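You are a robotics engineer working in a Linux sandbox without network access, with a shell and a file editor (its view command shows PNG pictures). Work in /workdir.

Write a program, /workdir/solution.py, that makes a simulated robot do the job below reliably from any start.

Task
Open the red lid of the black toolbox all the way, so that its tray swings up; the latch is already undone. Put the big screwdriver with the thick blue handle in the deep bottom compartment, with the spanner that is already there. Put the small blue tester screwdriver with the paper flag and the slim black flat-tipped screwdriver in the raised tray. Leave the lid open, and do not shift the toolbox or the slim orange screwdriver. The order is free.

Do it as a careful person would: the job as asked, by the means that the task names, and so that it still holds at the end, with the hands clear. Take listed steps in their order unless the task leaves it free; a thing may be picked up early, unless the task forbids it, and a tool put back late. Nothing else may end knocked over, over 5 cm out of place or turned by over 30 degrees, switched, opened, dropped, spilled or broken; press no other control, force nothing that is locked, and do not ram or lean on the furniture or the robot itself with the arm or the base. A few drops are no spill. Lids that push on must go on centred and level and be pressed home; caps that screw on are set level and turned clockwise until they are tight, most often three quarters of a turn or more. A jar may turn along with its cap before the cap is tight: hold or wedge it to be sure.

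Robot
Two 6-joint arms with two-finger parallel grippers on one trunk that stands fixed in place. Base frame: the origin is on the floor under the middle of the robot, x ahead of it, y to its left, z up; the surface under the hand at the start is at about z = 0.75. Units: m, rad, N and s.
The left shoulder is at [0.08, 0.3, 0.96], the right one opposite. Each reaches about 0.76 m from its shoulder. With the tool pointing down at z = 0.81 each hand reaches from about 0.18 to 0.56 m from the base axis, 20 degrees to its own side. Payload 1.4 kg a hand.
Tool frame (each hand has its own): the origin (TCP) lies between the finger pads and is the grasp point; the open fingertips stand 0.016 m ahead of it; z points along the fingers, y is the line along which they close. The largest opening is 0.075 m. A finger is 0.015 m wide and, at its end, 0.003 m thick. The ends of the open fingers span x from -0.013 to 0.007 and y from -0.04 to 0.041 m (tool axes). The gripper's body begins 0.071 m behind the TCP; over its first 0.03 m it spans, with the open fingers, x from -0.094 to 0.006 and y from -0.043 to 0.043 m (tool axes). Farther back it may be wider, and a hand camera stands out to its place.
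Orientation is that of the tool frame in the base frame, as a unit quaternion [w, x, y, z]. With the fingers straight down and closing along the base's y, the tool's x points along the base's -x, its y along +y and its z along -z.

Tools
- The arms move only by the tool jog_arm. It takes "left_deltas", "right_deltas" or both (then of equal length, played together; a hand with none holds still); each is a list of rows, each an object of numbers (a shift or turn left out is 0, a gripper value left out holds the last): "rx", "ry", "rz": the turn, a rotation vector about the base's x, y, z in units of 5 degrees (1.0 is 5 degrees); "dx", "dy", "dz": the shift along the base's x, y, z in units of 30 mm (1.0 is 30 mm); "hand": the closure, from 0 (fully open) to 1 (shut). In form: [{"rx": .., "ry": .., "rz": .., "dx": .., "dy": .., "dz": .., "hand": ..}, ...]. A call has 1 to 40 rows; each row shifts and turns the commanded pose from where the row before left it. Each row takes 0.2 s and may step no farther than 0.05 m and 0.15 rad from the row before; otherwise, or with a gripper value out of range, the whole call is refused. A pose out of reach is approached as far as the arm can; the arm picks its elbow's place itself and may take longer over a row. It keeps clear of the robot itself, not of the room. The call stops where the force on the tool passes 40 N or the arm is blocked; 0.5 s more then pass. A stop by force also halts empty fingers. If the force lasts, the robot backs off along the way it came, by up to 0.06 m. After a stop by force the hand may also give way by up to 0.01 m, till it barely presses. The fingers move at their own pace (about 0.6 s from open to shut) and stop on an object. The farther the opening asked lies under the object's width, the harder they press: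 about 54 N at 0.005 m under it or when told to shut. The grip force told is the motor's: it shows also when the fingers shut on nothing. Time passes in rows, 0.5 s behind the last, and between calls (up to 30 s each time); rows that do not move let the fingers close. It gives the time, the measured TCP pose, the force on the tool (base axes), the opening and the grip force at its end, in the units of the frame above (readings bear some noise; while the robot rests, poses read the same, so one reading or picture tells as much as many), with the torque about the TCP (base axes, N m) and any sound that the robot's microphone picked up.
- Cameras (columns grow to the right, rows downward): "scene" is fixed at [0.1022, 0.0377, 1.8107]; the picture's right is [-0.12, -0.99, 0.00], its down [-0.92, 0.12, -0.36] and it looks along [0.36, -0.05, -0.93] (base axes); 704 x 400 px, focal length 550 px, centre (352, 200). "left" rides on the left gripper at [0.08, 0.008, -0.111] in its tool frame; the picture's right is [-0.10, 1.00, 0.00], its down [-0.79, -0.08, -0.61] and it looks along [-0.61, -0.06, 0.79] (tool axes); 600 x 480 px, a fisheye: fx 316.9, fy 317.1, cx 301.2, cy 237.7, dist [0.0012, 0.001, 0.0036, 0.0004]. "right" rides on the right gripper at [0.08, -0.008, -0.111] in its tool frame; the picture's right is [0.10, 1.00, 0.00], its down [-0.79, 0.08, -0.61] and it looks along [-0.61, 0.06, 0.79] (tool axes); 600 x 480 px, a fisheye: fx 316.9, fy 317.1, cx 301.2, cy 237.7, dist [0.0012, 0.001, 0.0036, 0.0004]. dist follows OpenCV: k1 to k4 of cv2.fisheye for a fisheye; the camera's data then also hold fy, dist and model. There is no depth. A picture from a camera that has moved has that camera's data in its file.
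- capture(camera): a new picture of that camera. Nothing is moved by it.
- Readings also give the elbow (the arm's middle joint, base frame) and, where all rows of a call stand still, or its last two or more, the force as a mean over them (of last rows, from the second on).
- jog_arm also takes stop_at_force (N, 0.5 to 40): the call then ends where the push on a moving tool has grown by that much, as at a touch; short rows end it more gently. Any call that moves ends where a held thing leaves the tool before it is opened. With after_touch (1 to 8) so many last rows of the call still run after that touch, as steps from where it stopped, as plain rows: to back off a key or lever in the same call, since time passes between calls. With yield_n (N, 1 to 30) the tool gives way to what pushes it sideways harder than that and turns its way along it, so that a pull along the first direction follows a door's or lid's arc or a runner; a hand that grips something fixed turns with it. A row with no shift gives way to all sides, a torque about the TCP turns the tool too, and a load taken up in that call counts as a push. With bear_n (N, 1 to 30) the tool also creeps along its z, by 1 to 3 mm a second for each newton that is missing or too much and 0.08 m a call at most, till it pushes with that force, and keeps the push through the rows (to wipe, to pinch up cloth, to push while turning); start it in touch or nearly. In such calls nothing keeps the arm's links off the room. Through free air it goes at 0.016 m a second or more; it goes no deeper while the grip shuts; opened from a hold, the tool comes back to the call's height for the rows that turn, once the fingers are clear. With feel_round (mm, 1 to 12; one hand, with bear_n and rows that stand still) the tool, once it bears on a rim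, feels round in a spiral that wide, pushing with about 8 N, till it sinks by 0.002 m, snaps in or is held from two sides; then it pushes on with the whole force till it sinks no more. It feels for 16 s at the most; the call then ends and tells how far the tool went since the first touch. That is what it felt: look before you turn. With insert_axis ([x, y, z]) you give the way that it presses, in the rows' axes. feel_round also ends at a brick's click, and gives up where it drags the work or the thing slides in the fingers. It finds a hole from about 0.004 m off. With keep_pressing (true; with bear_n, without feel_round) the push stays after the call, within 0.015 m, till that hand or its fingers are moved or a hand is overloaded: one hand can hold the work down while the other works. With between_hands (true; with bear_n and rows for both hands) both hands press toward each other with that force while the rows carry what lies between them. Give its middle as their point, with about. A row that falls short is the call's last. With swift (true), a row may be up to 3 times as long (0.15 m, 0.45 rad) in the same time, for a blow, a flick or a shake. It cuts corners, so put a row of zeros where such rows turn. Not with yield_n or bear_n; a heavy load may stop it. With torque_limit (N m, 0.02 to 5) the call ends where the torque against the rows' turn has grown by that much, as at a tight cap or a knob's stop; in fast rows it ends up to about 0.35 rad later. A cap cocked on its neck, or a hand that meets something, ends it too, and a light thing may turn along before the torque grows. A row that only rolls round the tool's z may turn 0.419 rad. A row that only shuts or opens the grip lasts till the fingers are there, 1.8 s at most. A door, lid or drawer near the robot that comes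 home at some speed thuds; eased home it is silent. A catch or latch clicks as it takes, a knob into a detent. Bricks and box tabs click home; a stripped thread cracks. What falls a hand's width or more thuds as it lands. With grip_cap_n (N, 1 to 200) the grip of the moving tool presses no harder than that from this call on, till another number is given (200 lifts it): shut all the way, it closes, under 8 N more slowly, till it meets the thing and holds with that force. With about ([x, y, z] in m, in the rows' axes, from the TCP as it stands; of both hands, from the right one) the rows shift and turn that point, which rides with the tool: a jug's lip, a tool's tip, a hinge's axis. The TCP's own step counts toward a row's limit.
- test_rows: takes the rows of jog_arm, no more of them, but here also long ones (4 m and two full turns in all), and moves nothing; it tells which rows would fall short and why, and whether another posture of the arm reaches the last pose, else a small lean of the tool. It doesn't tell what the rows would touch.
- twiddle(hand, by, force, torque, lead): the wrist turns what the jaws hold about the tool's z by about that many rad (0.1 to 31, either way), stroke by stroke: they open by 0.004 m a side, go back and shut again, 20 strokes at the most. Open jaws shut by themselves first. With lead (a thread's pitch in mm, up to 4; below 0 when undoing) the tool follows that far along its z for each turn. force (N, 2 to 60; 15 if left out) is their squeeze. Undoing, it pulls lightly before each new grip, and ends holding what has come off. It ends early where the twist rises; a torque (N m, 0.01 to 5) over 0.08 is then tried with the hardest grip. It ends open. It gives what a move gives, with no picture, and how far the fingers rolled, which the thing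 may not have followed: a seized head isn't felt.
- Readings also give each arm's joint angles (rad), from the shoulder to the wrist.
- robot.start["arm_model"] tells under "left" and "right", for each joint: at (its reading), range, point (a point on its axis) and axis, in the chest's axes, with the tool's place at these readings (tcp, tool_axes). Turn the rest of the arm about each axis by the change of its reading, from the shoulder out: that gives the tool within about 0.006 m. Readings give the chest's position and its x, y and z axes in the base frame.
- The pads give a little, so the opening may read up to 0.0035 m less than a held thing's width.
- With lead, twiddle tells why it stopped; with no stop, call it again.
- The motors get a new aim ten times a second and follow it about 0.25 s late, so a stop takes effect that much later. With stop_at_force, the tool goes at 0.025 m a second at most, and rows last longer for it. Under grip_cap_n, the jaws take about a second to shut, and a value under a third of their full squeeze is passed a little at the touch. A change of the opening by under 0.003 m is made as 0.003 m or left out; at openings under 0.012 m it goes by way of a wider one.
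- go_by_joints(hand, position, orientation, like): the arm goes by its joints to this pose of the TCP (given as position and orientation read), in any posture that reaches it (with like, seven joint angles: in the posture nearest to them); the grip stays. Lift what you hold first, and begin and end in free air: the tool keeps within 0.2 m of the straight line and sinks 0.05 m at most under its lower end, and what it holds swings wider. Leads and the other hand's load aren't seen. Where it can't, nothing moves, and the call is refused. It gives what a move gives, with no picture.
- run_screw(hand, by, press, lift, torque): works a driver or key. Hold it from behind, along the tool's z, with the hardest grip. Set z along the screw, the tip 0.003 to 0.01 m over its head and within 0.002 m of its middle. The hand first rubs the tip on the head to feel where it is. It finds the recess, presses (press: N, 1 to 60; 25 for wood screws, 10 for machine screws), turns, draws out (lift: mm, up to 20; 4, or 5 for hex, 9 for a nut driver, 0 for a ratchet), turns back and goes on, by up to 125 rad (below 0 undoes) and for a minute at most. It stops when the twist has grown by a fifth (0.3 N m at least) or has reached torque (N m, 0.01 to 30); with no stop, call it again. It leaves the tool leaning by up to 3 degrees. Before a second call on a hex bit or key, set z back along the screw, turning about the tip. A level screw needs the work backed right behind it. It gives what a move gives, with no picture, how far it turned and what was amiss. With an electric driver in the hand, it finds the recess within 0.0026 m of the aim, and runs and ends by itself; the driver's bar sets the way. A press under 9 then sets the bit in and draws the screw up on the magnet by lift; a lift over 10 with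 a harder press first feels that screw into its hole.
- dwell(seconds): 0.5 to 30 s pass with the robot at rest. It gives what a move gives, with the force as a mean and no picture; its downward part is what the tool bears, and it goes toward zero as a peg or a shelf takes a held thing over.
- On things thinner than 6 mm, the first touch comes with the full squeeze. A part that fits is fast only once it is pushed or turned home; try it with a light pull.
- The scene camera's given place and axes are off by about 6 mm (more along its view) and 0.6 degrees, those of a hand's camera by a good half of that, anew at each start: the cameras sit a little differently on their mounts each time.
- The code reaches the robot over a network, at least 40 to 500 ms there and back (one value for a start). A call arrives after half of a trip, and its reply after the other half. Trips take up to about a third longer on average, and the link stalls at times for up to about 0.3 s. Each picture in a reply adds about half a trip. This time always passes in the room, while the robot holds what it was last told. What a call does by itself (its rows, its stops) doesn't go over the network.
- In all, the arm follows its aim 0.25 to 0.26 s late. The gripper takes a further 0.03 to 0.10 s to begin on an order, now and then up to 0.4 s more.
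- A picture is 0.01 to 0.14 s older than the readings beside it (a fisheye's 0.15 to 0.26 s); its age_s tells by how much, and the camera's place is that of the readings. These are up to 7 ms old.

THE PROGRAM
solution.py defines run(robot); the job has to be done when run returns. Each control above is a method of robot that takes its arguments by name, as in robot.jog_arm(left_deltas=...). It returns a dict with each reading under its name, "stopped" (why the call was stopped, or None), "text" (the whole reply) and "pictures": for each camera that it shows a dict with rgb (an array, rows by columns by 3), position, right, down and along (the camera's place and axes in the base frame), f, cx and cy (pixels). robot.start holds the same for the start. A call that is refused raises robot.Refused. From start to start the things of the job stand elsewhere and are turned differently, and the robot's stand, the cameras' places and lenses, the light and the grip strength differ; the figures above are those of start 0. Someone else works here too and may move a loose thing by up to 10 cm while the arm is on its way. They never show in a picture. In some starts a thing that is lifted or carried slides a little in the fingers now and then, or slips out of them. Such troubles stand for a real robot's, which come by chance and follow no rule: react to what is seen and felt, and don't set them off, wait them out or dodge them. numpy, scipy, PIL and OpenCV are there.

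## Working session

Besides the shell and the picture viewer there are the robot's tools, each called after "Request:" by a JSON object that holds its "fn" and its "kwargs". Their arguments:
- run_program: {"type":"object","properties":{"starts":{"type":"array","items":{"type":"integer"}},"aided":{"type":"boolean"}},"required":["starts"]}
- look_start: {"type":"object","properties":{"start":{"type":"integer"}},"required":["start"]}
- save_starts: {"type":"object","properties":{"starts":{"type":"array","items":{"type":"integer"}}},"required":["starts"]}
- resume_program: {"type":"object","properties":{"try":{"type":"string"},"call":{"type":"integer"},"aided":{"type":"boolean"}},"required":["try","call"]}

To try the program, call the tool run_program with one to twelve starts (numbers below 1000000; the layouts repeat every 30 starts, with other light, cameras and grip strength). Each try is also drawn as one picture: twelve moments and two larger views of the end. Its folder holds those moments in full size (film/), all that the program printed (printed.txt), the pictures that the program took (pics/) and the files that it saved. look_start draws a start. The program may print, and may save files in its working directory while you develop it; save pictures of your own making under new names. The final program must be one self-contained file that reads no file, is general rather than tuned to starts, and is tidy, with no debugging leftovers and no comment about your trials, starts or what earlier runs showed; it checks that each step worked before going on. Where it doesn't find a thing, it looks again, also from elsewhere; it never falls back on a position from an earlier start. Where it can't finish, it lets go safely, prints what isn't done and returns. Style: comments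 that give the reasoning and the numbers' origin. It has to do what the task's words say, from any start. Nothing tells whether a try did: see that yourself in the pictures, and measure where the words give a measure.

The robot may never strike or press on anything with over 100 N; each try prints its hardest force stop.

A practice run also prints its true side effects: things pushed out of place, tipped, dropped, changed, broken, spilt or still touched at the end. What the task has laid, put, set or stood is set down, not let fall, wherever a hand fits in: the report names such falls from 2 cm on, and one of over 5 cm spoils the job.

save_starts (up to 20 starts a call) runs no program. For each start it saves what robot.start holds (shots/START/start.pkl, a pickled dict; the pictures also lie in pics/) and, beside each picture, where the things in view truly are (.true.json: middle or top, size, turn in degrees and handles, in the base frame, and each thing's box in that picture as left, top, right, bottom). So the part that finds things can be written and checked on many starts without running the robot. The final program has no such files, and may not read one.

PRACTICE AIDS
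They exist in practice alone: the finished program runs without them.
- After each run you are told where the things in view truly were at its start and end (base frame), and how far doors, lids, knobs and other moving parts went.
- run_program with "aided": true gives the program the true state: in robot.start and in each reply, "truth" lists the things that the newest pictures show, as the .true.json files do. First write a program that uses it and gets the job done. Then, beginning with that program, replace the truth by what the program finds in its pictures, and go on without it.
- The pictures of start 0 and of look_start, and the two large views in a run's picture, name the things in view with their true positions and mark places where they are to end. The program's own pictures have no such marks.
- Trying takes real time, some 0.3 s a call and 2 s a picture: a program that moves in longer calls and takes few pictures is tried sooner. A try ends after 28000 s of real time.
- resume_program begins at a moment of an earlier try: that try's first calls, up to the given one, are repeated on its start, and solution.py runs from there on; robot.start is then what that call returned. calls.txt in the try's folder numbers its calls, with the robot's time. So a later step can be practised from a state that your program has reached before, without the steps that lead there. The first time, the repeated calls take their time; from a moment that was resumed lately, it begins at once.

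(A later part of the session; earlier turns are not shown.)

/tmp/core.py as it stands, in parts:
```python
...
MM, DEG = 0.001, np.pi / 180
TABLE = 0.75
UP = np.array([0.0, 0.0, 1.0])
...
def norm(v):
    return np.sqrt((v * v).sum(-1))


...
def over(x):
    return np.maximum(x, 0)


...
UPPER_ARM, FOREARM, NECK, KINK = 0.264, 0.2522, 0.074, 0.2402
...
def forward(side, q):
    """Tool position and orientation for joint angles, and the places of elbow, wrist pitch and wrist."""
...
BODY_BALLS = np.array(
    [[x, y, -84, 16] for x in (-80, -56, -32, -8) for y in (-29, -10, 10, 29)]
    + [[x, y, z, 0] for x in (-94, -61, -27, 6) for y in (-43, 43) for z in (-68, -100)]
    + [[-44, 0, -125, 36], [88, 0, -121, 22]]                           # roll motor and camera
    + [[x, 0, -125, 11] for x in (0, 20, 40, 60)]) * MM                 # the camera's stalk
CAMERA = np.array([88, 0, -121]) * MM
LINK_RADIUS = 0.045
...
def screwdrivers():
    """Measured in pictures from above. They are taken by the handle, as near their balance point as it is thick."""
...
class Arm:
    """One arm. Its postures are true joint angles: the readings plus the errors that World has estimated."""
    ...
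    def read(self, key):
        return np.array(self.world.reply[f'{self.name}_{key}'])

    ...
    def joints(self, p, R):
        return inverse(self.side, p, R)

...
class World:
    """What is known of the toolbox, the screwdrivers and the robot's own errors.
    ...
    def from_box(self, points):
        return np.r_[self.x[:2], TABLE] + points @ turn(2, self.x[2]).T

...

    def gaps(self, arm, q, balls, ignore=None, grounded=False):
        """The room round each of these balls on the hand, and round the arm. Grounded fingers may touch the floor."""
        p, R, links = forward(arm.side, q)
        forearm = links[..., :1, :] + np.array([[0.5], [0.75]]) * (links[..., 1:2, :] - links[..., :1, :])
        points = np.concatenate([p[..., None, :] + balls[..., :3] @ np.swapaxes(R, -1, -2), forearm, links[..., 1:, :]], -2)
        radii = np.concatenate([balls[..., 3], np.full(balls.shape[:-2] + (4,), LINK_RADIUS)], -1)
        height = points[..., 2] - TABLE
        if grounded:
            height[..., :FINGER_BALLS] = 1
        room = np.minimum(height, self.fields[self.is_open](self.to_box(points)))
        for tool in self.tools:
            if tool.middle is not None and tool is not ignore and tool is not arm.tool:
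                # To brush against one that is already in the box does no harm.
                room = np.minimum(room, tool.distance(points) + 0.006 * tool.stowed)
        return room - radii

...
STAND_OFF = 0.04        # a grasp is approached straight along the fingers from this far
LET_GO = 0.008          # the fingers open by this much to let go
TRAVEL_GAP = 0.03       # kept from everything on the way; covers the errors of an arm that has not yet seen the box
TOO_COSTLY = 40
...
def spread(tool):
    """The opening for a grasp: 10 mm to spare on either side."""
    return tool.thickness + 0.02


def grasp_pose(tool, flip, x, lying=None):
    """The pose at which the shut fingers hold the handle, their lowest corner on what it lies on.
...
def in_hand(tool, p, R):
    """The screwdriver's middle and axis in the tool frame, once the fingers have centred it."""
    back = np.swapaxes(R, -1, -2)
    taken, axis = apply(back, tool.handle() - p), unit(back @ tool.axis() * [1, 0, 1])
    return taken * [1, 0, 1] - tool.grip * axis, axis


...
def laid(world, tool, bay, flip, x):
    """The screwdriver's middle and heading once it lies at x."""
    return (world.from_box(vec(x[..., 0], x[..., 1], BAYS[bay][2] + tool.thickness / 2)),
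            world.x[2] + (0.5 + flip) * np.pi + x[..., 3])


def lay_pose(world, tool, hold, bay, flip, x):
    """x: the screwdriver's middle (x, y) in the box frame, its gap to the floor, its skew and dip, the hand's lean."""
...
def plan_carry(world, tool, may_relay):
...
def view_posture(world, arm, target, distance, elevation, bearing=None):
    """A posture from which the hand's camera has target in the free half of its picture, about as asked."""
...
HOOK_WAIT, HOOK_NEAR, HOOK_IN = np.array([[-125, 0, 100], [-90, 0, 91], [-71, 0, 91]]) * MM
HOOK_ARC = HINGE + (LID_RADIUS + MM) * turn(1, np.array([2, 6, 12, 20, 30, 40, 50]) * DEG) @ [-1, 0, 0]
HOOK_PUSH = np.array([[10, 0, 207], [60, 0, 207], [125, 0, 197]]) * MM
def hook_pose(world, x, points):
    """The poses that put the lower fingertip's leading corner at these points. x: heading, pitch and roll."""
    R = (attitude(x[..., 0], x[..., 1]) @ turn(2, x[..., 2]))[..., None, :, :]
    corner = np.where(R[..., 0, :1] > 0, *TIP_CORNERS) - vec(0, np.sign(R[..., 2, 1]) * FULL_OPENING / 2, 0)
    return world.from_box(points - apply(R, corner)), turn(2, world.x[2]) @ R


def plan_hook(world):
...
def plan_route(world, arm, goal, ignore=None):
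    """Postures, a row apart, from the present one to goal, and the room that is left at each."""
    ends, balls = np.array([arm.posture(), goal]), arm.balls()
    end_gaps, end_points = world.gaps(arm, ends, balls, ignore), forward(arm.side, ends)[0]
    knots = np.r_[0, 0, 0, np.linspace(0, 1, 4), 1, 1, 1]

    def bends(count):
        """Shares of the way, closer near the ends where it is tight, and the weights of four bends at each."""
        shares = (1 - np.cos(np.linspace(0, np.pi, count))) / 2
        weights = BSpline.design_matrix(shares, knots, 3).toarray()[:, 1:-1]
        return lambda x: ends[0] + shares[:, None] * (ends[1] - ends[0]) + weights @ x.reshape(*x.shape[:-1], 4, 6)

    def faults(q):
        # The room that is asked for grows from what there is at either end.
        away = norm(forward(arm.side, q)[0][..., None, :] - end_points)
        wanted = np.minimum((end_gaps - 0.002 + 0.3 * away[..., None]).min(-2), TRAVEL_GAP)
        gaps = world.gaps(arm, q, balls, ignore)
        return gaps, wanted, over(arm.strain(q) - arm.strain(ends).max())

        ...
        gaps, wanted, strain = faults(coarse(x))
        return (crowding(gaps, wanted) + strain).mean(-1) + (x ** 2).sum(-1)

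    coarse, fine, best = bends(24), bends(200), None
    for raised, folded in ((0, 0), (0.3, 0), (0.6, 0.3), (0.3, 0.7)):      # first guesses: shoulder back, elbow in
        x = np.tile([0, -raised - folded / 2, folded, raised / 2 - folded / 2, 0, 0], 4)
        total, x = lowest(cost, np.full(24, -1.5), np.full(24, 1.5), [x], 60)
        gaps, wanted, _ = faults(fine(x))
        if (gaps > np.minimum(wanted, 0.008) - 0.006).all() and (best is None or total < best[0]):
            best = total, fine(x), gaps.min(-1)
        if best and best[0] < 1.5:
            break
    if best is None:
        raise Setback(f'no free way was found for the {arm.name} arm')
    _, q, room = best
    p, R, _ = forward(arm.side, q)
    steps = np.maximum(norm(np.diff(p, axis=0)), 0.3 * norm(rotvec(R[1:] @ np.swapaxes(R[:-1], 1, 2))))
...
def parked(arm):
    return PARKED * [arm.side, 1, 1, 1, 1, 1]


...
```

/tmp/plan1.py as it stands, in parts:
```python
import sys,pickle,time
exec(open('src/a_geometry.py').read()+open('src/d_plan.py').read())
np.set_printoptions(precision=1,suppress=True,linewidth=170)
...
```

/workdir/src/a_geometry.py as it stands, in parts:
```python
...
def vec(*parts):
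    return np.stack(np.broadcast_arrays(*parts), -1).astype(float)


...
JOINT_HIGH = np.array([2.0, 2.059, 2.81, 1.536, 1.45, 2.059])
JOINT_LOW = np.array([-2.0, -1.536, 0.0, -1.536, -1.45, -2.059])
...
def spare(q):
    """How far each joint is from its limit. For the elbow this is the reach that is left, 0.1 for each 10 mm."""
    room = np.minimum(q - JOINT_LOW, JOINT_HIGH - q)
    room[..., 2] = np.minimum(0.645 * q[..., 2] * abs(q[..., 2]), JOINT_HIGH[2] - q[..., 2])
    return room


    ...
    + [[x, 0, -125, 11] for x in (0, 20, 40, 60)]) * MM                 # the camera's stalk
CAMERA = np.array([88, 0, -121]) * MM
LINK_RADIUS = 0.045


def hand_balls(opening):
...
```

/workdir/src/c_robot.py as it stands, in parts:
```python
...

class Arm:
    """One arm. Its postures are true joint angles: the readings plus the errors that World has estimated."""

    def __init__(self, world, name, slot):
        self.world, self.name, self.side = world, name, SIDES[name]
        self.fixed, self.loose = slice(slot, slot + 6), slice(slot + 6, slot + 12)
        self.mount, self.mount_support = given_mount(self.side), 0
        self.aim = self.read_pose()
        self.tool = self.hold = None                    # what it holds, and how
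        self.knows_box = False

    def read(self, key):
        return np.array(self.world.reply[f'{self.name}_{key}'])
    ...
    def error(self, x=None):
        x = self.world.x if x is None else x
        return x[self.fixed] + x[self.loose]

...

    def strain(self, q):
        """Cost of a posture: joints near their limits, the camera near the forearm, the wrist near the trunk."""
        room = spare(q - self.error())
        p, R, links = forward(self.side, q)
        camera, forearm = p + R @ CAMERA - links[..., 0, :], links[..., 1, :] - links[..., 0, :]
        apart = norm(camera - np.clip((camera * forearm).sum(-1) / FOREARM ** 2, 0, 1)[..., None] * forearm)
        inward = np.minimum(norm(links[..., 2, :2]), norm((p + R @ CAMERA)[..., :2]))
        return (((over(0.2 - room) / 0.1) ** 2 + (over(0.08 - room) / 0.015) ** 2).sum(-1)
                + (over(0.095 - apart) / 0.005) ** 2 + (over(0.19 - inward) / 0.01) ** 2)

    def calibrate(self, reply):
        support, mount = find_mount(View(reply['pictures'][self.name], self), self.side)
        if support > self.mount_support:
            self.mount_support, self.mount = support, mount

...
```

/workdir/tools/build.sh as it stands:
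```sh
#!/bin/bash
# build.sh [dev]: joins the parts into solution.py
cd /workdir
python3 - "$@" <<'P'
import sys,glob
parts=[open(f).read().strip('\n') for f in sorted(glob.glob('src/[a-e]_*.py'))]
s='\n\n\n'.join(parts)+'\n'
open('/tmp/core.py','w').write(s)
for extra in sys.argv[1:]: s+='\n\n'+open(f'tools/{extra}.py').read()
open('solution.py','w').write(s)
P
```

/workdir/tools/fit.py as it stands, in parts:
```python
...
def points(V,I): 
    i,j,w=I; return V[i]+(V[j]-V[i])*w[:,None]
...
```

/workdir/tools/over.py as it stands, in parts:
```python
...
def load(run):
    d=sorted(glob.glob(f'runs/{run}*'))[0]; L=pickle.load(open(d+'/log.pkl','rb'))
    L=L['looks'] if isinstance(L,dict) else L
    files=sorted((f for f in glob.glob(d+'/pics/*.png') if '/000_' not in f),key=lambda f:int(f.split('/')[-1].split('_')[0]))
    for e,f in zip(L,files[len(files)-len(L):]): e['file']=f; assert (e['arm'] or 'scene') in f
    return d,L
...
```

```bash
cd /workdir; tools/build.sh dev; cat > /tmp/k2.py <<'P'
import pickle,collections
exec(open('/tmp/core.py').read())
np.set_printoptions(precision=0,suppress=True,linewidth=200)
B,F=pickle.load(open('/tmp/k.pkl','rb'))
print(collections.Counter(b[1] for b in B), len(F), type(F[0]))
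F=np.array(F)
def parts(q):
    p,R,links=forward(1,q)
    balls=BODY_BALLS
    pts=p[...,None,:]+balls[:,:3]@np.swapaxes(R,-1,-2)
    tips=p[...,None,:]+np.array([[0,0.04,0.015],[0,-0.04,0.015]])@np.swapaxes(R,-1,-2)
    pts=np.concatenate([pts,tips,links[...,1:,:]],-2); rad=np.r_[balls[:,3],0.003,0.003,0.04,0.04]
    return pts,rad
def dist(q):
    pts,rad=parts(q)
    plat=norm(over(abs(pts-[0.0,0,0.5])-[0.12,0.38,0.32]))-rad
    r=np.hypot(pts[...,0]-0.06,abs(pts[...,1])-0.3)
    ped=np.hypot(r,over(pts[...,2]-0.98))-rad
    mast=np.hypot(pts[...,0],pts[...,1])-rad
    p,R,links=forward(1,q)
    camera, forearm = p + R @ CAMERA - links[..., 0, :], links[..., 1, :] - links[..., 0, :]
    apart = norm(camera - np.clip((camera * forearm).sum(-1) / FOREARM ** 2, 0, 1)[..., None] * forearm)
    return np.stack([plat.min(-1),ped.min(-1),mast.min(-1),apart],-1)/MM, np.stack([plat.argmin(-1),ped.argmin(-1)],-1)
for why in set(b[1] for b in B):
    Q=np.array([b[0] for b in B if b[1]==why]); D,A=dist(Q); print(why,len(Q))
    if 'body' in why:
        for d,a,q in sorted(zip(D.tolist(),A.tolist(),Q.tolist()))[::2]: print(np.array(d),a, parts(np.array(q))[0][a[0]]/MM,parts(np.array(q))[0][a[1]]/MM)
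D,_=dist(F); print('free',np.percentile(D,[0,0.1,1,5],axis=0))
P
python3 /tmp/k2.py
```

```text
Counter({"the arm would meet the robot's body": 153, 'the arm would meet the other arm': 2}) 7507 <class 'numpy.ndarray'>
the arm would meet the robot's body 153
[-16.  48. 213. 149.] [0, 16] [111. 250. 725.] [ 88. 261. 721.]
[ 16.  80. 285. 142.] [16, 16] [136. 275. 744.] [136. 275. 744.]
[ 29. 187.  65. 211.] [33, 41] [ 55.  87. 871.] [  73.   75. 1009.]
[ 31. 111. 190. 157.] [17, 39] [151. 152. 700.] [174. 299. 697.]
[ 33. 102. 231. 166.] [38, 33] [156. 217. 745.] [143. 208. 911.]
[ 37. 145. 154. 204.] [33, 33] [ 179. -183.  748.] [ 179. -183.  748.]
[ 38. 120. 244. 153.] [39, 39] [161. 230. 771.] [161. 230. 771.]
[ 40.  81. 267. 188.] [39, 39] [133. 258. 861.] [133. 258. 861.]
[ 40.  84. 173. 214.] [33, 33] [  98. -202.  882.] [  98. -202.  882.]
[ 41. 100. 334. 160.] [38, 38] [163. 303. 829.] [163. 303. 829.]
[ 42. 103. 237. 163.] [39, 39] [165. 291. 756.] [165. 291. 756.]
[ 43.  74. 362. 181.] [33, 33] [135. 360. 883.] [135. 360. 883.]
[ 43. 189. 204. 205.] [33, 33] [185. 130. 814.] [185. 130. 814.]
[ 44. 219. 164. 134.] [41, 33] [200.  49. 846.] [261. 167. 889.]
[ 44. 106. 343. 134.] [38, 38] [167. 323. 798.] [167. 323. 798.]
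[ 44. 202. 126. 213.] [33, 33] [ 186. -115.  819.] [ 186. -115.  819.]
[ 44. 115. 223. 171.] [38, 38] [167. 251. 788.] [167. 251. 788.]
[ 45. 108. 360. 132.] [38, 38] [167. 331. 832.] [167. 331. 832.]
[ 46. 119. 308. 128.] [39, 39] [168. 357. 828.] [168. 357. 828.]
[ 47. 161. 198. 111.] [38, 31] [170. 109. 769.] [191. 207. 825.]
[ 47. 108. 252. 141.] [39, 39] [170. 318. 768.] [170. 318. 768.]
[ 47. 192. 141. 169.] [41, 40] [186.  28. 877.] [157.  90. 906.]
[ 48. 142. 376. 190.] [33, 39] [145. 445. 812.] [204. 320. 719.]
[ 48. 141. 408. 137.] [38, 33] [167. 397. 832.] [152. 434. 994.]
[ 49. 109. 267. 164.] [39, 39] [172. 314. 808.] [172. 314. 808.]
[ 50.  95. 209. 188.] [39, 33] [173. 270. 790.] [118. 199. 931.]
[ 50. 174. 170. 100.] [38, 40] [173.   8. 821.] [240. 183. 934.]
[ 52.  99. 294. 201.] [33, 33] [175. 263. 868.] [175. 263. 868.]
[ 52.  99. 383. 144.] [15, 33] [180. 398. 847.] [157. 373. 949.]
[ 53.  64. 218. 146.] [39, 38] [143. 185. 871.] [ 92. 241. 896.]
[ 53. 104. 280. 160.] [38, 33] [172. 252. 841.] [171. 359. 970.]
[ 53. 129. 399. 155.] [38, 33] [170. 407. 806.] [191. 376. 968.]
[ 54.  91. 346. 184.] [39, 29] [171. 362. 845.] [131. 357. 952.]
[ 55. 115. 213. 153.] [39, 39] [167. 249. 854.] [167. 249. 854.]
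[ 55. 138. 194. 110.] [17, 40] [ 164. -147.  854.] [ 181. -175. 1018.]
[ 56. 124. 216. 151.] [0, 39] [192. 165. 742.] [186. 293. 741.]
[ 56. 100. 374. 177.] [38, 38] [154. 344. 869.] [154. 344. 869.]
[ 57.  88. 233. 113.] [16, 17] [150. 293. 869.] [141. 266. 884.]
[ 58. 151. 125. 169.] [39, 17] [ 178. -162.  839.] [ 190. -222.  974.]
[ 59. 141. 426. 169.] [38, 38] [170. 394. 855.] [170. 394. 855.]
[ 60. 126. 326. 133.] [18, 38] [179. 390. 763.] [185. 272. 805.]
[ 60. 134. 215. 142.] [0, 39] [196. 159. 801.] [196. 287. 797.]
[ 62. 124. 232. 159.] [39, 39] [185. 275. 790.] [185. 275. 790.]
[ 62. 122. 290. 122.] [18, 18] [181. 315. 831.] [181. 315. 831.]
[ 62. 123. 265. 120.] [18, 18] [182. 313. 816.] [182. 313. 816.]
[ 63. 187. 147. 124.] [16, 16] [171. 149. 857.] [171. 149. 857.]
[ 63. 142. 227. 164.] [16, 39] [182. 143. 834.] [200. 263. 803.]
[ 64. 127. 339. 185.] [33, 38] [160. 421. 883.] [187. 327. 749.]
[ 64. 128. 281. 138.] [18, 18] [184. 332. 799.] [184. 332. 799.]
[ 65. 137. 327. 210.] [30, 33] [185. 368. 807.] [217. 273. 770.]
[ 66. 232. 164. 107.] [16, 40] [179.  23. 850.] [ 219.  -80. 1007.]
[ 68. 124. 156. 110.] [19, 16] [177. 152. 856.] [159. 225. 907.]
[ 69. 207.  68. 199.] [39, 33] [192.  36. 824.] [ 55.  71. 913.]
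[ 70.  89. 378.  99.] [16, 19] [162. 408. 869.] [123. 362. 938.]
[ 72.  65. 340. 152.] [39, 16] [ 97. 438. 867.] [121. 322. 909.]
[ 75. 163. 429. 115.] [40, 40] [200. 447. 868.] [200. 447. 868.]
[ 76. 156. 445. 148.] [30, 33] [149. 449. 832.] [181. 430. 932.]
[ 79. 202. 140. 143.] [28, 33] [169.  41. 882.] [135.  89. 971.]
[ 80.  68. 189. 146.] [39, 33] [189. 286. 865.] [ 119.  238. 1009.]
[ 82.  61. 283. 161.] [30, 33] [190. 274. 862.] [142. 291. 955.]
[ 85.  57. 191. 129.] [38, 33] [139. 157. 906.] [  77.  245. 1033.]
[ 87. 127. 401. 142.] [30, 33] [174. 405. 884.] [185. 380. 987.]
[100.  86. 313. 145.] [39, 16] [137. 412. 916.] [145. 287. 929.]
[100.  56. 290. 143.] [38, 33] [191. 321. 895.] [ 111.  292. 1038.]
[106.  75. 247. 152.] [39, 28] [164. 306. 919.] [133. 302. 997.]
[110.  56. 197. 213.] [33, 33] [134. 325. 951.] [134. 325. 951.]
[112.  37. 267. 129.] [18, 41] [110. 407. 929.] [  70.  358. 1029.]
[119.  76. 259. 156.] [39, 4] [175. 354. 929.] [ 145.  276. 1007.]
[122.  48. 351. 160.] [33, 33] [ 92. 362. 964.] [ 92. 362. 964.]
[123.  59. 179. 170.] [33, 33] [111. 238. 965.] [111. 238. 965.]
[127.  59. 188. 171.] [38, 33] [219. 131. 904.] [107. 234. 972.]
[138.  55. 327. 176.] [33, 33] [134. 322. 980.] [134. 322. 980.]
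[140.  47. 328. 179.] [33, 33] [124. 327. 982.] [124. 327. 982.]
[162.  71. 228. 132.] [38, 3] [182. 218. 973.] [ 134.  329. 1014.]
[163.  50. 240. 141.] [38, 33] [207. 214. 961.] [  76.  272. 1045.]
[168.  45. 270. 174.] [33, 33] [ 113.  270. 1010.] [ 113.  270. 1010.]
[185.  62. 213. 140.] [16, 16] [  96.  256. 1005.] [  96.  256. 1005.]
the arm would meet the other arm 2
free [[  0.  10.  -5.  64.]
 [ 34.  37.  22.  74.]
 [ 61.  63.  81.  92.]
 [ 90.  97. 157. 111.]]
```

```bash
cd /workdir; python3 - <<'P'
import pickle
L=pickle.load(open('/tmp/L.pkl','rb'))
print(type(L), len(L)); k=L[0]
for n,t in k.items(): print(n,t)
import collections
c=collections.Counter(n for k in (L.values() if isinstance(L,dict) else L) for n in k); print(c)
P
cat runs/010_start25/printed.txt | tail -5; ls /tmp/*.py
```

```text
<class 'dict'> 30
toolbox lid {'name': 'toolbox lid', 'centre': [0.539, -0.033, 0.871], 'handles': [[0.463, -0.033, 0.849]], 'moves': 'turns', 'axis': [0.0, 1.0, 0.0], 'pivot': [0.614, -0.033, 0.845], 'now': -0.0, 'shut_open': [0.0, 120.0], 'box': [-57, 281, 152, 430]}
big cross-head screwdriver {'name': 'big cross-head screwdriver', 'centre': [0.484, 0.204, 0.76], 'size': [0.159, 0.028, 0.024], 'yaw': -2.0, 'tilt': 3, 'foot_top_z': [0.744, 0.776], 'box': [170, 170, 212, 249]}
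mains tester screwdriver {'name': 'mains tester screwdriver', 'centre': [0.473, -0.285, 0.756], 'size': [0.137, 0.015, 0.013], 'yaw': -125.0, 'tilt': 2, 'foot_top_z': [0.746, 0.765], 'box': [-62, 251, -19, 285]}
toolbox tray inside {'name': 'toolbox tray inside', 'top': [0.546, -0.058, 0.834], 'size': [0.188, 0.058], 'yaw': -90.0}
slim flat screwdriver {'name': 'slim flat screwdriver', 'centre': [0.571, 0.314, 0.755], 'size': [0.135, 0.012, 0.01], 'yaw': 85.0, 'tilt': 0, 'foot_top_z': [0.75, 0.76], 'box': [264, 293, 383, 306]}
tester flag label {'name': 'tester flag label', 'centre': [0.446, -0.289, 0.754], 'moves': 'turns', 'axis': [-0.57, -0.82, -0.04], 'pivot': [0.472, -0.287, 0.756], 'now': 4.0, 'shut_open': [0.0, 170.0], 'box': [-52, 246, -43, 268]}
slim cross-head screwdriver {'name': 'slim cross-head screwdriver', 'centre': [0.608, -0.433, 0.755], 'size': [0.136, 0.012, 0.01], 'yaw': 0.0, 'tilt': 3, 'foot_top_z': [0.746, 0.763], 'box': [-51, 296, -44, 306]}
toolbox latch {'name': 'toolbox latch', 'centre': [0.462, -0.033, 0.81], 'handles': [[0.461, -0.033, 0.801]], 'moves': 'turns', 'axis': [0.0, -1.0, 0.0], 'pivot': [0.463, -0.033, 0.828], 'now': 160.0, 'shut_open': [0.0, 160.0], 'box': [-7, 264, 28, 299]}
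toolbox handle {'name': 'toolbox handle', 'centre': [0.568, -0.033, 0.88], 'handles': [[0.576, -0.033, 0.88]], 'moves': 'turns', 'axis': [0.0, -1.0, 0.0], 'pivot': [0.54, -0.033, 0.88], 'now': -0.0, 'shut_open': [0.0, 90.0], 'box': [-9, 353, 74, 405]}
toolbox {'name': 'toolbox', 'centre': [0.536, -0.033, 0.797], 'size': [0.277, 0.154, 0.095], 'yaw': -90.0, 'tilt': 0, 'foot_top_z': [0.75, 0.845], 'box': [-49, 245, 155, 389]}
Counter({'toolbox lid': 30, 'big cross-head screwdriver': 30, 'mains tester screwdriver': 30, 'slim flat screwdriver': 30, 'tester flag label': 30, 'slim cross-head screwdriver': 30, 'toolbox latch': 30, 'toolbox handle': 29, 'toolbox': 29, 'toolbox tray inside': 27, 'right cable port cover': 15})
[157   382s]     right rows 36 to [-431.8 -564.   209.9] off [3.5 2.7 0.9] [-0.5 -0.3 -0.2] F [ 1.7 -1.5 -1.1] w 23.5
[158   382s] fit scene open=False good 0 share 0.00 box err [164.1 -30.   -2. ] lid 120.0 0.0s
[158   382s] fit scene open=True good 166 share 0.62 box err [-0.1  6.   0.3] lid 120.0 0.1s
[158   382s]   spot scene orange scr 0.51 (array([ 652.1, -473.6,  755.2]), 2) err [-5.9  5.4  0.2] 2.2 0.2s
[158   382s] END cpu 52.361189391
/tmp/a.py
/tmp/c1.py
/tmp/c2.py
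/tmp/core.py
/tmp/h1.py
/tmp/j1.py
/tmp/j2.py
/tmp/j3.py
/tmp/j4.py
/tmp/j5.py
/tmp/k1.py
/tmp/k2.py
/tmp/k3.py
/tmp/lag.py
/tmp/o1.py
/tmp/o2.py
/tmp/plan1.py
/tmp/t1.py
/tmp/t2.py
/tmp/v1.py
/tmp/z1.py
/tmp/z2.py
```

```bash
cd /workdir; cat /tmp/plan1.py; cp -r src /tmp/src_v1; cp /tmp/L.pkl tools/L.pkl
python3 - <<'P'
import re
a=open('src/a_geometry.py').read()
a=a.replace('''    """How far each joint is from its limit. For the elbow this is the reach that is left, 0.1 for each 10 mm."""
    room = np.minimum(q - JOINT_LOW, JOINT_HIGH - q)
    room[..., 2] = np.minimum(0.645 * q[..., 2] * abs(q[..., 2]), JOINT_HIGH[2] - q[..., 2])
    return room
''','''    """How far each joint is from its limit. For the elbow this is the reach that is left, 0.1 for each 13 mm."""
    room = np.minimum(q - JOINT_LOW, JOINT_HIGH - q)
    room[..., 2] = np.minimum(0.5 * q[..., 2] * abs(q[..., 2]), JOINT_HIGH[2] - q[..., 2])
    return room


def from_robot(points):
    """Distance to the robot's own platform, shoulders and mast. Its controller keeps the hand up to 0.07 m from these."""
    platform = norm(over(abs(points - [0, 0, 0.5]) - [0.12, 0.38, 0.32]))
    shoulders = norm(vec(points[..., 0] - 0.06, abs(points[..., 1]) - 0.3, over(points[..., 2] - 0.98))) - 0.015
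    return np.minimum(np.minimum(platform, shoulders), norm(points[..., :2]) - 0.03)
''')
a=a.replace('''CAMERA = np.array([88, 0, -121]) * MM
''','''CAMERA = np.array([88, 0, -121]) * MM
OUTER_BALLS = np.array([[x, y, z, 0] for x in (-94, 6) for y in (-43, 43) for z in (-68, -100)]
                       + [[88, 0, -121, 22], [0, 0, 0, 25], [-44, 0, -167, 15]]) * MM     # camera, fingers, wrist
''')
open('src/a_geometry.py','w').write(a)
c=open('src/c_robot.py').read()
old=c[c.index('    def strain(self, q):'):c.index('    def calibrate')]
new='''    def strain(self, q):
        """Cost of a posture: joints near their limits, the camera near the forearm, the hand near the robot."""
        q = q - self.error()
        room = spare(q)
        p, R, links = forward(self.side, q)
        camera, forearm = p + R @ CAMERA - links[..., 0, :], links[..., 1, :] - links[..., 0, :]
        apart = norm(camera - np.clip((camera * forearm).sum(-1) / FOREARM ** 2, 0, 1)[..., None] * forearm)
        outside = from_robot(p[..., None, :] + OUTER_BALLS[:, :3] @ np.swapaxes(R, -1, -2)) - OUTER_BALLS[:, 3]
        return (((over(0.2 - room) / 0.1) ** 2 + (over(0.08 - room) / 0.015) ** 2).sum(-1)
                + (over(0.095 - apart) / 0.005) ** 2 + (over(0.08 - outside.min(-1)) / 0.004) ** 2)

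'''
c=c.replace(old,new).replace("\n\n\n\nclass Arm","\n\n\nclass Arm")
open('src/c_robot.py','w').write(c)
P
tools/build.sh dev
```

```text
import sys,pickle,time
exec(open('src/a_geometry.py').read()+open('src/d_plan.py').read())
np.set_printoptions(precision=1,suppress=True,linewidth=170)
class Arm:
    def __init__(s,n): s.name=n; s.side=SIDES[n]
    def joints(s,p,R): return inverse(s.side,p,R)
class World:
    def from_box(s,P): return s.box+P@turn(2,s.box_yaw).T
    def gaps(s,arm,q,balls,ignore=None,grounded=False):
        p,R,links=forward(arm.side,q)
        P=p[...,None,:]+balls[...,:3]@np.swapaxes(R,-1,-2)
        mid=links[...,:1,:]+(links[...,1:2,:]-links[...,:1,:])*np.array([[0.5],[0.75]])
        P=np.concatenate([P,mid,links[...,1:,:]],-2); r=np.concatenate([balls[...,3],np.full(balls.shape[:-2]+(4,),LINK_RADIUS)],-1)
        B=(P-s.box)@turn(2,s.box_yaw)
        d=np.minimum(to_blocks(B,OPEN_BLOCKS),to_blocks(HINGE+(B-HINGE)@turn(1,LID_OPEN),LID_BLOCKS))
        for t in s.tools:
            if t is not ignore and t.middle is not None: d=np.minimum(d,t.distance(P))
        h=P[...,2]-TABLE
        if grounded: h[...,:FINGER_BALLS]=1
        return np.minimum(d,h)-r
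L=pickle.load(open('/tmp/L.pkl','rb'))
names=['big cross-head screwdriver','slim flat screwdriver','mains tester screwdriver','slim cross-head screwdriver']
for s in map(int,sys.argv[1:]):
    w=World(); w.box=np.r_[L[s]['toolbox lid']['centre'][:2],TABLE]; w.box_yaw=0.; w.tools=screwdrivers()
    for t,n in zip(w.tools,names):
        if n in L[s]: t.middle=np.array(L[s][n]['centre']); t.heading=L[s][n]['yaw']*DEG
    for t in w.tools[:3]:
        if t.middle is None: print(s,t.name,'unseen'); continue
        t0=time.time()
        res=sorted([(plan_stowing(w,Arm(h),t,(a,b)),h,a,b) for h in SIDES for a in (0,1) for b in (0,1)],key=lambda r:r[0][0])
        (c,x),h,a,b=res[0]; arm=Arm(h)
        g=grasp_cost(w,arm,t,a,x[None,:3])[0]
        print(f'{s:2d} {t.name[4:12]} {h[0]} {a}{b} c {c:6.1f} g {g:5.1f} next {res[1][0][0]:6.1f}',x/[DEG,DEG,MM,MM,MM,MM,DEG,DEG,DEG],f'{time.time()-t0:.1f}s')
        p,R=lay_pose(w,t,in_hand(t,*grasp_pose(t,a,*x[None,:3].T)),b,x[None,3:])
        t.middle=w.from_box(np.array([x[3],x[4],BAYS[t.bay][2]+t.thickness/2])); t.heading=(0.5+b)*np.pi+x[6]
```

```bash
cd /workdir; python3 - <<'P'
c=open('src/c_robot.py').read()
old=c[c.index('    def gaps(self, arm, q, balls'):c.index('        height = points[..., 2] - TABLE')]
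new='''    def gaps(self, arm, q, balls, ignore=None, grounded=False):
        """The room round each of these balls on the hand, and round the arm. Grounded fingers may touch the floor."""
        points, radii = arm.cover(q, balls)
'''
c=c.replace(old,new)
c=c.replace('''    def strain(self, q):''','''    def cover(self, q, balls):
        """Centres and radii, in this posture, of these balls on the hand and of four more on the forearm and wrist."""
        p, R, links = forward(self.side, q)
        hand = p[..., None, :] + balls[..., :3] @ np.swapaxes(R, -1, -2)
        forearm = links[..., :1, :] + np.array([[0.5], [0.75]]) * (links[..., 1:2, :] - links[..., :1, :])
        return (np.concatenate([hand, forearm, links[..., 1:, :]], -2),
                np.concatenate([balls[..., 3], np.full(balls.shape[:-2] + (4,), LINK_RADIUS)], -1))

    def strain(self, q):''')
open('src/c_robot.py','w').write(c)
d=open('src/d_plan.py').read()
d=d.replace("end_gaps, end_points = world.gaps(arm, ends, balls, ignore), forward(arm.side, ends)[0]",
"end_gaps, end_points = world.gaps(arm, ends, balls, ignore), arm.cover(ends, balls)[0]")
d=d.replace('''        # The room that is asked for grows from what there is at either end.
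        away = norm(forward(arm.side, q)[0][..., None, :] - end_points)
        wanted = np.minimum((end_gaps - 0.002 + 0.3 * away[..., None]).min(-2), TRAVEL_GAP)
''','''        # The room that is asked for round each ball grows, as it moves away, from what it has at either end.
        away = norm(arm.cover(q, balls)[0][..., None, :, :] - end_points)
        wanted = np.minimum((end_gaps - 0.002 + 0.3 * away).min(-2), TRAVEL_GAP)
''')
d=d.replace("if (gaps > np.minimum(wanted, 0.008) - 0.006).all() and","if (gaps > np.minimum(wanted, 0.6 * wanted) - 0.003).all() and")
d=d.replace("TRAVEL_GAP = 0.03 ","TRAVEL_GAP = 0.04 ")
open('src/d_plan.py','w').write(d)
P
tools/build.sh dev
cat > tools/plans.py <<'P'
"""plans.py LAYOUT...: plans the job offline from the true places"""
import sys,pickle,time
exec(open('/tmp/core.py').read())
np.set_printoptions(precision=0,suppress=True,linewidth=200)
L=pickle.load(open('tools/L.pkl','rb'))
NAMES=['big cross-head screwdriver','slim flat screwdriver','mains tester screwdriver','slim cross-head screwdriver']
class Robot: start=pickle.load(open('shots/0/start.pkl','rb'))
w=World(Robot); Q={}
Arm.posture=lambda a: Q[a.name]; W={}
Arm.opening=lambda a: W[a.name]
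def route(arm,goal,ignore=None):
    t0=time.time()
    try: q,room=plan_route(w,arm,goal,ignore); r=f'{len(q)}/{room.min()/MM:.0f}/{time.time()-t0:.0f}s'
    except Setback: r='NOROUTE'
    Q[arm.name]=goal; return r
def setup(s):
    w.x[:]=0; w.x[:2]=L[s]['toolbox lid']['centre'][:2]; w.tools=screwdrivers(); w.is_open=False
    for t,n in zip(w.tools,NAMES): t.middle=np.r_[L[s][n]['centre'][:2],TABLE+t.thickness/2]; t.heading=L[s][n]['yaw']*DEG
    for a in w.arms: Q[a.name]=parked(a); W[a.name]=0.075; a.tool=None
if __name__=='__main__':
  for s in map(int,sys.argv[1:]):
    setup(s)
    try:
        arm,x=plan_hook(w); p,R=hook_pose(w,x,np.array([HOOK_WAIT,HOOK_IN,HOOK_ARC[-1],HOOK_PUSH[-1]]))
        q=arm.joints(p,R); v=view_posture(w, arm, w.from_box(0.08 * UP), 0.38, 45*DEG, 0)
        out=f'{s:2d} hook {arm.name[0]} {x/DEG} strain {arm.strain(q)} view {v[0]:.0f} {route(arm,v[1])} {route(arm,q[0])}'
    except Setback as e: out=f'{s:2d} HOOK {e}'
    w.is_open=True
    for t in w.tools[:3]:
        for k in range(3):
            for a in w.arms: Q[a.name]=parked(a)
            try: pl=plan_carry(w,t,k<2)
            except Setback as e: out+=f'\n    {e}'; break
            arm=pl.arm; W[arm.name]=spread(t); p,R=grasp_pose(t,pl.grasp_flip,pl.grasp)
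            r1=route(arm,arm.joints(p-STAND_OFF*R[:,2],R)); arm.tool,arm.hold=t,in_hand(t,p,R); W[arm.name]=t.thickness
            P,R2=lay_pose(w,t,arm.hold,pl.bay,pl.lay_flip,pl.lay); r2=route(arm,arm.joints(P,R2)); arm.tool=None
            t.middle,t.heading=laid(w,t,pl.bay,pl.lay_flip,pl.lay); t.stowed=pl.bay!='table'
            out+=f'\n    {t.name[4:12]} {arm.name[0]} {pl.bay[:3]} {pl.cost:5.1f} {pl.grasp/[DEG,DEG,MM]} {pl.lay/[MM,MM,MM,DEG,DEG,DEG]} {r1} {r2}'
            if t.stowed: break
    print(out,flush=True)
P
export OMP_NUM_THREADS=1; (python3 tools/plans.py $(seq 0 14) > /tmp/pa.txt 2>&1 &  python3 tools/plans.py $(seq 15 29) > /tmp/pb.txt 2>&1; wait); cat /tmp/pa.txt /tmp/pb.txt | tr -s ' '
```

```text
 0 hook l [-0. 87. 90.] strain [0. 0. 0. 0.] view 0 29/122/0s 22/34/0s
 big blue l bot 5.9 [19. 3. 0.] [-3. 11. 13. -2. 4. 11.] 22/22/0s 26/6/3s
 slim bla l tra 4.8 [-18. 3. -2.] [77. -8. 11. -3. 3. 29.] 30/31/0s 42/9/1s
 blue tes r tra 4.7 [30. -4. -0.] [ 79. -24. 10. -2. 5. 22.] 24/28/0s 18/6/1s
 1 hook r [ -0. 80. -90.] strain [4. 0. 0. 0.] view 0 23/111/0s 20/34/0s
 big blue l bot 5.4 [ 7. 2. -2.] [-11. 6. 13. 0. 4. 4.] 31/23/0s 20/7/1s
 slim bla l tra 3.8 [39. 2. -2.] [71. -9. 9. -4. 2. 7.] 30/25/0s 22/8/2s
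 blue tes r tra 1.9 [12. -3. -1.] [ 87. -17. 7. -4. 3. -0.] 15/30/0s 20/9/1s
 2 hook l [ -9. 88. -90.] strain [0. 0. 0. 0.] view 1 36/107/0s 13/34/0s
 big blue r bot 5.1 [6. 8. 1.] [-16. 3. 13. -0. 5. -1.] 32/24/2s 20/8/3s
 slim bla r tra 7.0 [ 9. -21. 2.] [ 79. -20. 8. 3. 0. -8.] 35/32/2s 17/8/2s
 blue tes r tra 2.4 [-13. 4. -0.] [ 75. -14. 8. -3. 3. 4.] 14/30/0s 17/8/1s
 3 hook l [ -2. 84. -90.] strain [0. 0. 0. 0.] view 0 30/113/0s 18/34/1s
 big blue l bot 5.5 [ 8. 1. -0.] [-2. -2. 14. -0. 4. 6.] 31/23/0s 24/7/3s
 slim bla l tra 4.0 [28. 2. -2.] [73. -7. 10. -5. 2. 15.] 21/29/0s 27/8/2s
 blue tes r tra 2.8 [12. 3. -0.] [ 82. -31. 9. 1. 3. -10.] 20/30/0s 20/8/2s
 4 hook l [ -0. 87. -90.] strain [0. 0. 0. 0.] view 0 31/120/0s 18/34/1s
 big blue l bot 6.8 [24. -2. -6.] [-5. 14. 14. -6. 4. 12.] 31/21/0s 31/5/2s
 slim bla l tra 6.5 [42. -3. -0.] [ 82. -11. 12. 1. 2. 32.] 23/24/0s 22/9/1s
 blue tes r tra 4.3 [28. -4. -1.] [ 78. -23. 10. -1. 5. 20.] 20/28/0s 23/8/1s
 5 hook l [ -3. 84. -90.] strain [0. 0. 0. 0.] view 0 30/112/0s 18/34/2s
 big blue l bot 5.5 [ 6. 0. -0.] [-2. 4. 13. -1. 4. 6.] 31/23/0s 28/7/1s
 slim bla l tra 3.6 [-20. -4. -0.] [78. -8. 9. -8. 3. 13.] 22/31/0s 21/8/2s
 blue tes r tra 3.1 [20. -0. -0.] [ 74. -18. 8. -2. 3. 8.] 18/29/0s 25/7/2s
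 6 hook r [ -9. 83. -90.] strain [0. 0. 0. 0.] view 0 22/125/0s 20/34/1s
 big blue r bot 10.2 [ 36. -29. -2.] [-7. 3. 13. -4. 4. -1.] 37/22/1s 22/6/1s
 slim bla l tab 8.0 [42. 1. 2.] [-192. -32. 8. -1. 2. -0.] 29/25/0s 23/8/1s
 slim bla r tra 4.3 [-4. 2. -1.] [ 80. -19. 11. -3. 4. -28.] 19/33/0s 15/9/1s
 blue tes r tra 6.4 [-13. 18. -1.] [ 84. -19. 10. -5. 4. -28.] 20/31/0s 18/7/2s
 7 hook r [-11. 81. -90.] strain [0. 0. 0. 0.] view 0 21/130/0s 20/34/1s
 big blue r bot 8.8 [ 30. -24. -1.] [ 2. -1. 13. -4. 4. -5.] 41/16/1s 25/7/1s
 slim bla l tab 12.6 [ 31. -24. -1.] [-161. 157. 8. -123. 0. -1.] 32/26/0s 18/8/1s
 slim bla r tra 4.3 [-3. -3. -1.] [ 82. -21. 11. -6. 3. -27.] 40/33/0s 48/9/1s
 blue tes r tra 4.9 [16. -4. -1.] [ 81. -21. 11. 3. 5. 29.] 18/29/0s 19/9/1s
 8 hook l [-0. 87. 90.] strain [0. 0. 0. 0.] view 0 29/122/0s 22/34/1s
 big blue l bot 8.8 [13. 24. 4.] [ 32. 6. 7. 5. 7. -27.] 22/28/0s NOROUTE
 slim bla l tra 5.8 [30. -2. -0.] [ 80. -15. 12. -2. 3. 33.] 24/28/0s 21/9/1s
 blue tes r tra 4.8 [28. 1. -2.] [ 89. -21. 11. 2. 4. -25.] 24/26/0s 19/9/3s
 9 hook r [ 0. 87. -90.] strain [0. 0. 0. 0.] view 0 28/116/0s 21/34/0s
 big blue l bot 5.6 [ 4. 1. -1.] [ 3. -5. 14. 2. 4. 8.] 31/24/0s 24/5/2s
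 slim bla l tra 4.0 [-20. 6. 1.] [ 77. -13. 10. -5. 2. 13.] 35/16/0s 45/9/1s
 blue tes r tra 3.4 [-2. 10. -0.] [ 74. -23. 9. 5. 3. -15.] 21/31/0s 17/9/1s
10 hook r [ -0. 87. -90.] strain [0. 0. 0. 0.] view 0 30/122/0s 22/34/0s
 big blue l bot 5.6 [ 8. -1. 1.] [-6. 1. 13. -1. 4. 7.] 22/23/0s 23/6/2s
 slim bla l tra 9.0 [ 28. -22. 0.] [ 78. -6. 9. 4. 4. -25.] 25/22/0s 25/8/2s
 blue tes r tra 5.5 [12. 5. -3.] [ 81. -32. 11. 3. 4. -36.] 24/30/0s 28/8/1s
11 hook l [-0. 87. 90.] strain [0. 0. 0. 0.] view 0 30/120/0s 22/34/0s
 big blue l bot 6.0 [19. -1. -3.] [-0. 2. 13. -1. 4. 12.] 31/22/0s 21/4/1s
 slim bla l tra 7.0 [-4. 16. -2.] [78. -5. 11. -8. 3. 33.] 30/34/0s 37/10/1s
 blue tes r tra 4.2 [ 5. -6. -1.] [ 81. -35. 11. 2. 3. -22.] 22/31/0s 31/8/2s
12 hook r [ -0. 87. -90.] strain [0. 0. 0. 0.] view 0 29/121/0s 22/34/1s
 big blue l bot 6.4 [ 18. -10. -1.] [ 6. 7. 14. -8. 4. -13.] 19/25/0s 37/6/1s
 slim bla l tra 6.5 [-10. -15. -1.] [ 83. -12. 11. -8. 4. -31.] 23/34/0s 30/10/1s
 blue tes r tra 5.0 [-15. -4. 1.] [ 82. -33. 11. 6. 4. 27.] 21/30/0s 16/9/1s
13 hook l [ 1. 86. -90.] strain [0. 0. 0. 0.] view 0 30/125/0s 17/34/1s
 big blue l bot 7.3 [31. 9. -6.] [ 1. 9. 14. -1. 4. 13.] 31/21/0s 20/5/2s
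 slim bla l tra 9.7 [37. -3. -2.] [ 82. 5. 14. 4. 5. -37.] 26/26/0s 23/7/1s
 blue tes r tra 4.6 [-6. 4. -2.] [ 79. -34. 10. 1. 5. -29.] 18/30/0s 18/8/2s
14 hook r [ -0. 87. -90.] strain [0. 0. 0. 0.] view 0 29/122/0s 22/34/1s
 big blue l bot 5.9 [17. -4. 1.] [-3. 4. 14. 4. 4. -9.] 23/24/0s 25/6/2s
 slim bla l tra 4.7 [-17. -3. -1.] [ 80. -3. 11. -4. 3. -25.] 20/31/0s 17/9/1s
 blue tes r tra 5.1 [26. 4. -3.] [ 79. -33. 11. 0. 4. -27.] 22/27/0s 19/7/2s
15 hook r [ 2. 87. 90.] strain [0. 0. 0. 0.] view 0 33/115/0s 15/34/1s
 big blue l bot 5.5 [-1. -1. 0.] [-1. 3. 13. -0. 4. 5.] 31/23/0s 23/6/1s
 slim bla l tra 3.6 [-18. -1. -1.] [ 79. -20. 10. 4. 3. -16.] 17/31/0s 17/9/1s
 blue tes l tra 6.9 [16. 21. -1.] [ 80. -13. 9. -0. 1. 20.] 39/15/1s 20/8/2s
16 hook l [ -2. 87. -90.] strain [0. 0. 0. 0.] view 0 35/111/0s 14/34/1s
 big blue r bot 5.6 [ 14. -11. 2.] [-14. -1. 13. -0. 4. -1.] 38/26/1s 37/7/1s
 slim bla r tra 3.6 [39. -3. -1.] [ 85. -11. 8. -4. 3. 5.] 44/18/1s 20/8/1s
 blue tes r tra 2.2 [-4. 3. -1.] [ 75. -23. 8. 0. 4. -7.] 14/30/0s 17/8/1s
17 hook l [ 1. 86. -90.] strain [0. 0. 0. 0.] view 0 30/126/0s 17/34/1s
 big blue l bot 7.3 [36. -6. -4.] [ 8. 10. 13. 7. 4. 10.] 19/19/0s 29/5/1s
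 slim bla l tra 7.5 [30. -3. -1.] [ 93. -11. 13. -3. 3. 48.] 22/28/0s 20/10/3s
 blue tes r tra 5.8 [24. 6. -2.] [ 85. -24. 11. 0. 5. 35.] 23/29/0s 27/10/1s
18 hook l [-13. 88. -90.] strain [0. 0. 0. 0.] view 1 36/105/0s 12/34/0s
 big blue r bot 6.1 [23. 16. 1.] [-14. 3. 12. 5. 3. -0.] 39/25/2s 27/7/3s
 slim bla r tra 9.3 [ 16. -25. 4.] [ 80. -18. 8. -4. 0. -7.] 36/28/2s 18/8/2s
 blue tes r tra 2.4 [ 4. 2. -4.] [ 73. -12. 8. -4. 4. 6.] 14/30/0s 22/8/2s
19 hook r [-2. 85. 90.] strain [0. 0. 0. 0.] view 0 27/131/0s 17/34/1s
 big blue l tab 16.5 [16. 3. 0.] [-128. 187. 7. -26. 3. -0.] 26/24/0s 22/9/0s
 big blue r bot 13.3 [ 30. -16. -8.] [ 28. -3. 17. 5. 1. -32.] 34/22/0s NOROUTE
 slim bla l tab 13.7 [21. 0. -0.] [-186. 111. 8. -79. 2. 0.] 23/30/0s 17/8/1s
 slim bla r tra 10.5 [24. 3. -2.] [ 83. -31. 15. 4. 4. -50.] 32/30/0s 21/9/1s
 blue tes r tra 10.5 [25. 4. -6.] [ 84. -29. 14. 4. 5. -51.] 18/28/0s 21/9/2s
20 hook l [ -6. 87. -90.] strain [0. 0. 0. 0.] view 1 35/108/0s 13/34/1s
 big blue r bot 8.9 [21. 30. 4.] [ 33. 0. 8. 4. 3. -27.] 42/26/1s NOROUTE
 slim bla r tra 3.5 [38. 4. -0.] [ 74. -25. 8. -7. 2. 2.] 36/26/1s 22/8/1s
 blue tes r tra 2.6 [ 6. 3. -1.] [ 90. -19. 9. 2. 4. -11.] 17/30/0s 18/8/1s
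21 hook r [ -0. 87. -90.] strain [0. 0. 0. 0.] view 0 28/116/0s 21/34/1s
 big blue l bot 5.5 [ 4. -0. -0.] [-4. 2. 14. -1. 4. 6.] 31/23/0s 23/7/3s
 slim bla l tra 4.5 [ -4. -12. -1.] [73. -7. 9. -7. 2. 19.] 21/34/0s 20/9/1s
 blue tes r tra 3.7 [23. 4. -2.] [ 83. -18. 9. -3. 3. -17.] 19/28/0s 22/9/1s
22 hook r [ 0. 87. 90.] strain [0. 0. 0. 0.] view 0 30/125/0s 18/34/1s
 big blue l bot 6.2 [22. -1. -4.] [ 0. -2. 13. -1. 4. 12.] 31/21/0s 21/4/2s
 slim bla l tra 5.9 [15. 3. -3.] [ 82. -14. 12. -4. 4. 40.] 22/32/0s 20/10/1s
 blue tes r tra 7.2 [30. 2. -3.] [ 85. -18. 11. 2. 5. -43.] 26/26/0s 22/7/1s
23 hook r [ -0. 85. -90.] strain [0. 0. 0. 0.] view 0 25/131/0s 22/34/1s
 big blue l tab 12.7 [-0. -0. -0.] [-216. 54. 8. -25. 3. -0.] 29/23/0s 30/8/1s
 big blue r bot 10.6 [29. 12. -4.] [ 16. -13. 15. 2. 7. -25.] 26/22/0s 18/6/2s
 slim bla l tab 9.0 [15. -1. 0.] [-177. 123. 8. 13. 2. -0.] 25/32/0s 19/8/1s
 slim bla r tra 6.6 [-5. 3. -2.] [ 90. -16. 12. -3. 4. -47.] 29/33/0s 16/10/1s
 blue tes r tra 8.5 [ 9. -13. -3.] [ 98. -29. 11. 2. 3. -50.] 32/31/0s 39/6/1s
24 HOOK the lid is out of reach
 big blue r bot 5.5 [-6. 2. -1.] [-9. 6. 13. 1. 4. 4.] 37/24/0s NOROUTE
 slim bla r tra 6.9 [ 2. -20. -1.] [ 77. -18. 9. 3. 2. 16.] 34/33/2s 18/9/3s
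 blue tes r tra 3.4 [-12. -6. -2.] [ 75. -24. 10. 7. 3. -14.] 14/30/0s 50/8/1s
25 hook l [ 0. 87. -90.] strain [0. 0. 0. 0.] view 0 31/122/0s 15/34/1s
 big blue l tab 7.7 [17. 1. 0.] [-219. 12. 7. 138. 3. 0.] 29/24/0s 34/9/1s
 big blue r bot 5.7 [-4. 1. 1.] [ -0. 15. 14. -0. 4. -11.] 28/23/0s 33/5/3s
 slim bla l tab 8.4 [41. 3. 1.] [-208. -142. 8. 26. 1. -0.] 26/24/0s 28/8/1s
 slim bla r tra 4.7 [-10. 2. -3.] [ 83. -24. 11. -6. 4. -30.] 18/32/0s 21/9/1s
 blue tes r tra 5.7 [ 4. 10. -0.] [ 85. -27. 11. 3. 4. 36.] 21/31/0s 16/9/1s
26 hook r [-0. 89. 90.] strain [0. 0. 0. 0.] view 0 31/119/0s 15/34/1s
 big blue l bot 5.7 [ 7. -3. -1.] [ 0. -5. 13. -2. 4. 12.] 19/24/0s 23/3/2s
 slim bla l tra 6.1 [38. 6. -4.] [ 81. -12. 11. 0. 3. 30.] 23/26/0s 20/10/1s
 blue tes l tra 5.6 [27. 5. -3.] [ 82. -18. 11. 1. 4. 32.] 34/27/1s 22/6/2s
27 hook l [ -0. 87. -90.] strain [0. 0. 0. 0.] view 0 31/120/0s 16/34/1s
 big blue l tab 7.4 [ 9. -0. 0.] [-219. 159. 8. 18. 3. -0.] 28/24/0s 12/9/1s
 big blue r bot 5.4 [ 9. -4. 2.] [-12. -1. 13. -2. 4. -3.] 34/24/0s 20/7/2s
 slim bla l tra 7.7 [33. -3. -4.] [ 92. -13. 12. -2. 3. 47.] 28/27/0s 21/10/1s
 blue tes r tra 4.3 [25. 3. -4.] [ 79. -20. 9. -2. 5. -22.] 20/27/0s 23/9/2s
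28 hook r [ -0. 87. -90.] strain [0. 0. 0. 0.] view 0 27/122/0s 22/34/0s
 big blue l tab 11.1 [21. -8. 1.] [-172. 20. 6. -48. 3. -0.] 26/24/0s 28/9/2s
 big blue r bot 6.5 [29. 3. -1.] [ -1. -0. 14. 2. 4. -13.] 28/20/0s 21/4/4s
 slim bla l tra 7.0 [31. 3. -3.] [83. -7. 12. -1. 3. 41.] 21/28/0s 18/10/2s
 blue tes r tra 6.5 [16. -5. -2.] [ 86. -25. 12. 7. 5. -42.] 22/29/0s 25/8/1s
29 hook r [ -0. 87. -90.] strain [0. 0. 0. 0.] view 0 30/122/0s 22/34/1s
 big blue l bot 5.8 [15. -3. -0.] [ 5. 4. 13. -4. 4. -10.] 29/24/0s 26/4/4s
 slim bla l tra 4.5 [-28. 4. -2.] [85. -5. 10. 3. 3. 18.] 19/29/0s 23/9/1s
 blue tes r tra 5.2 [26. 4. -2.] [ 79. -27. 11. 1. 4. -29.] 24/27/0s 16/8/2s
```

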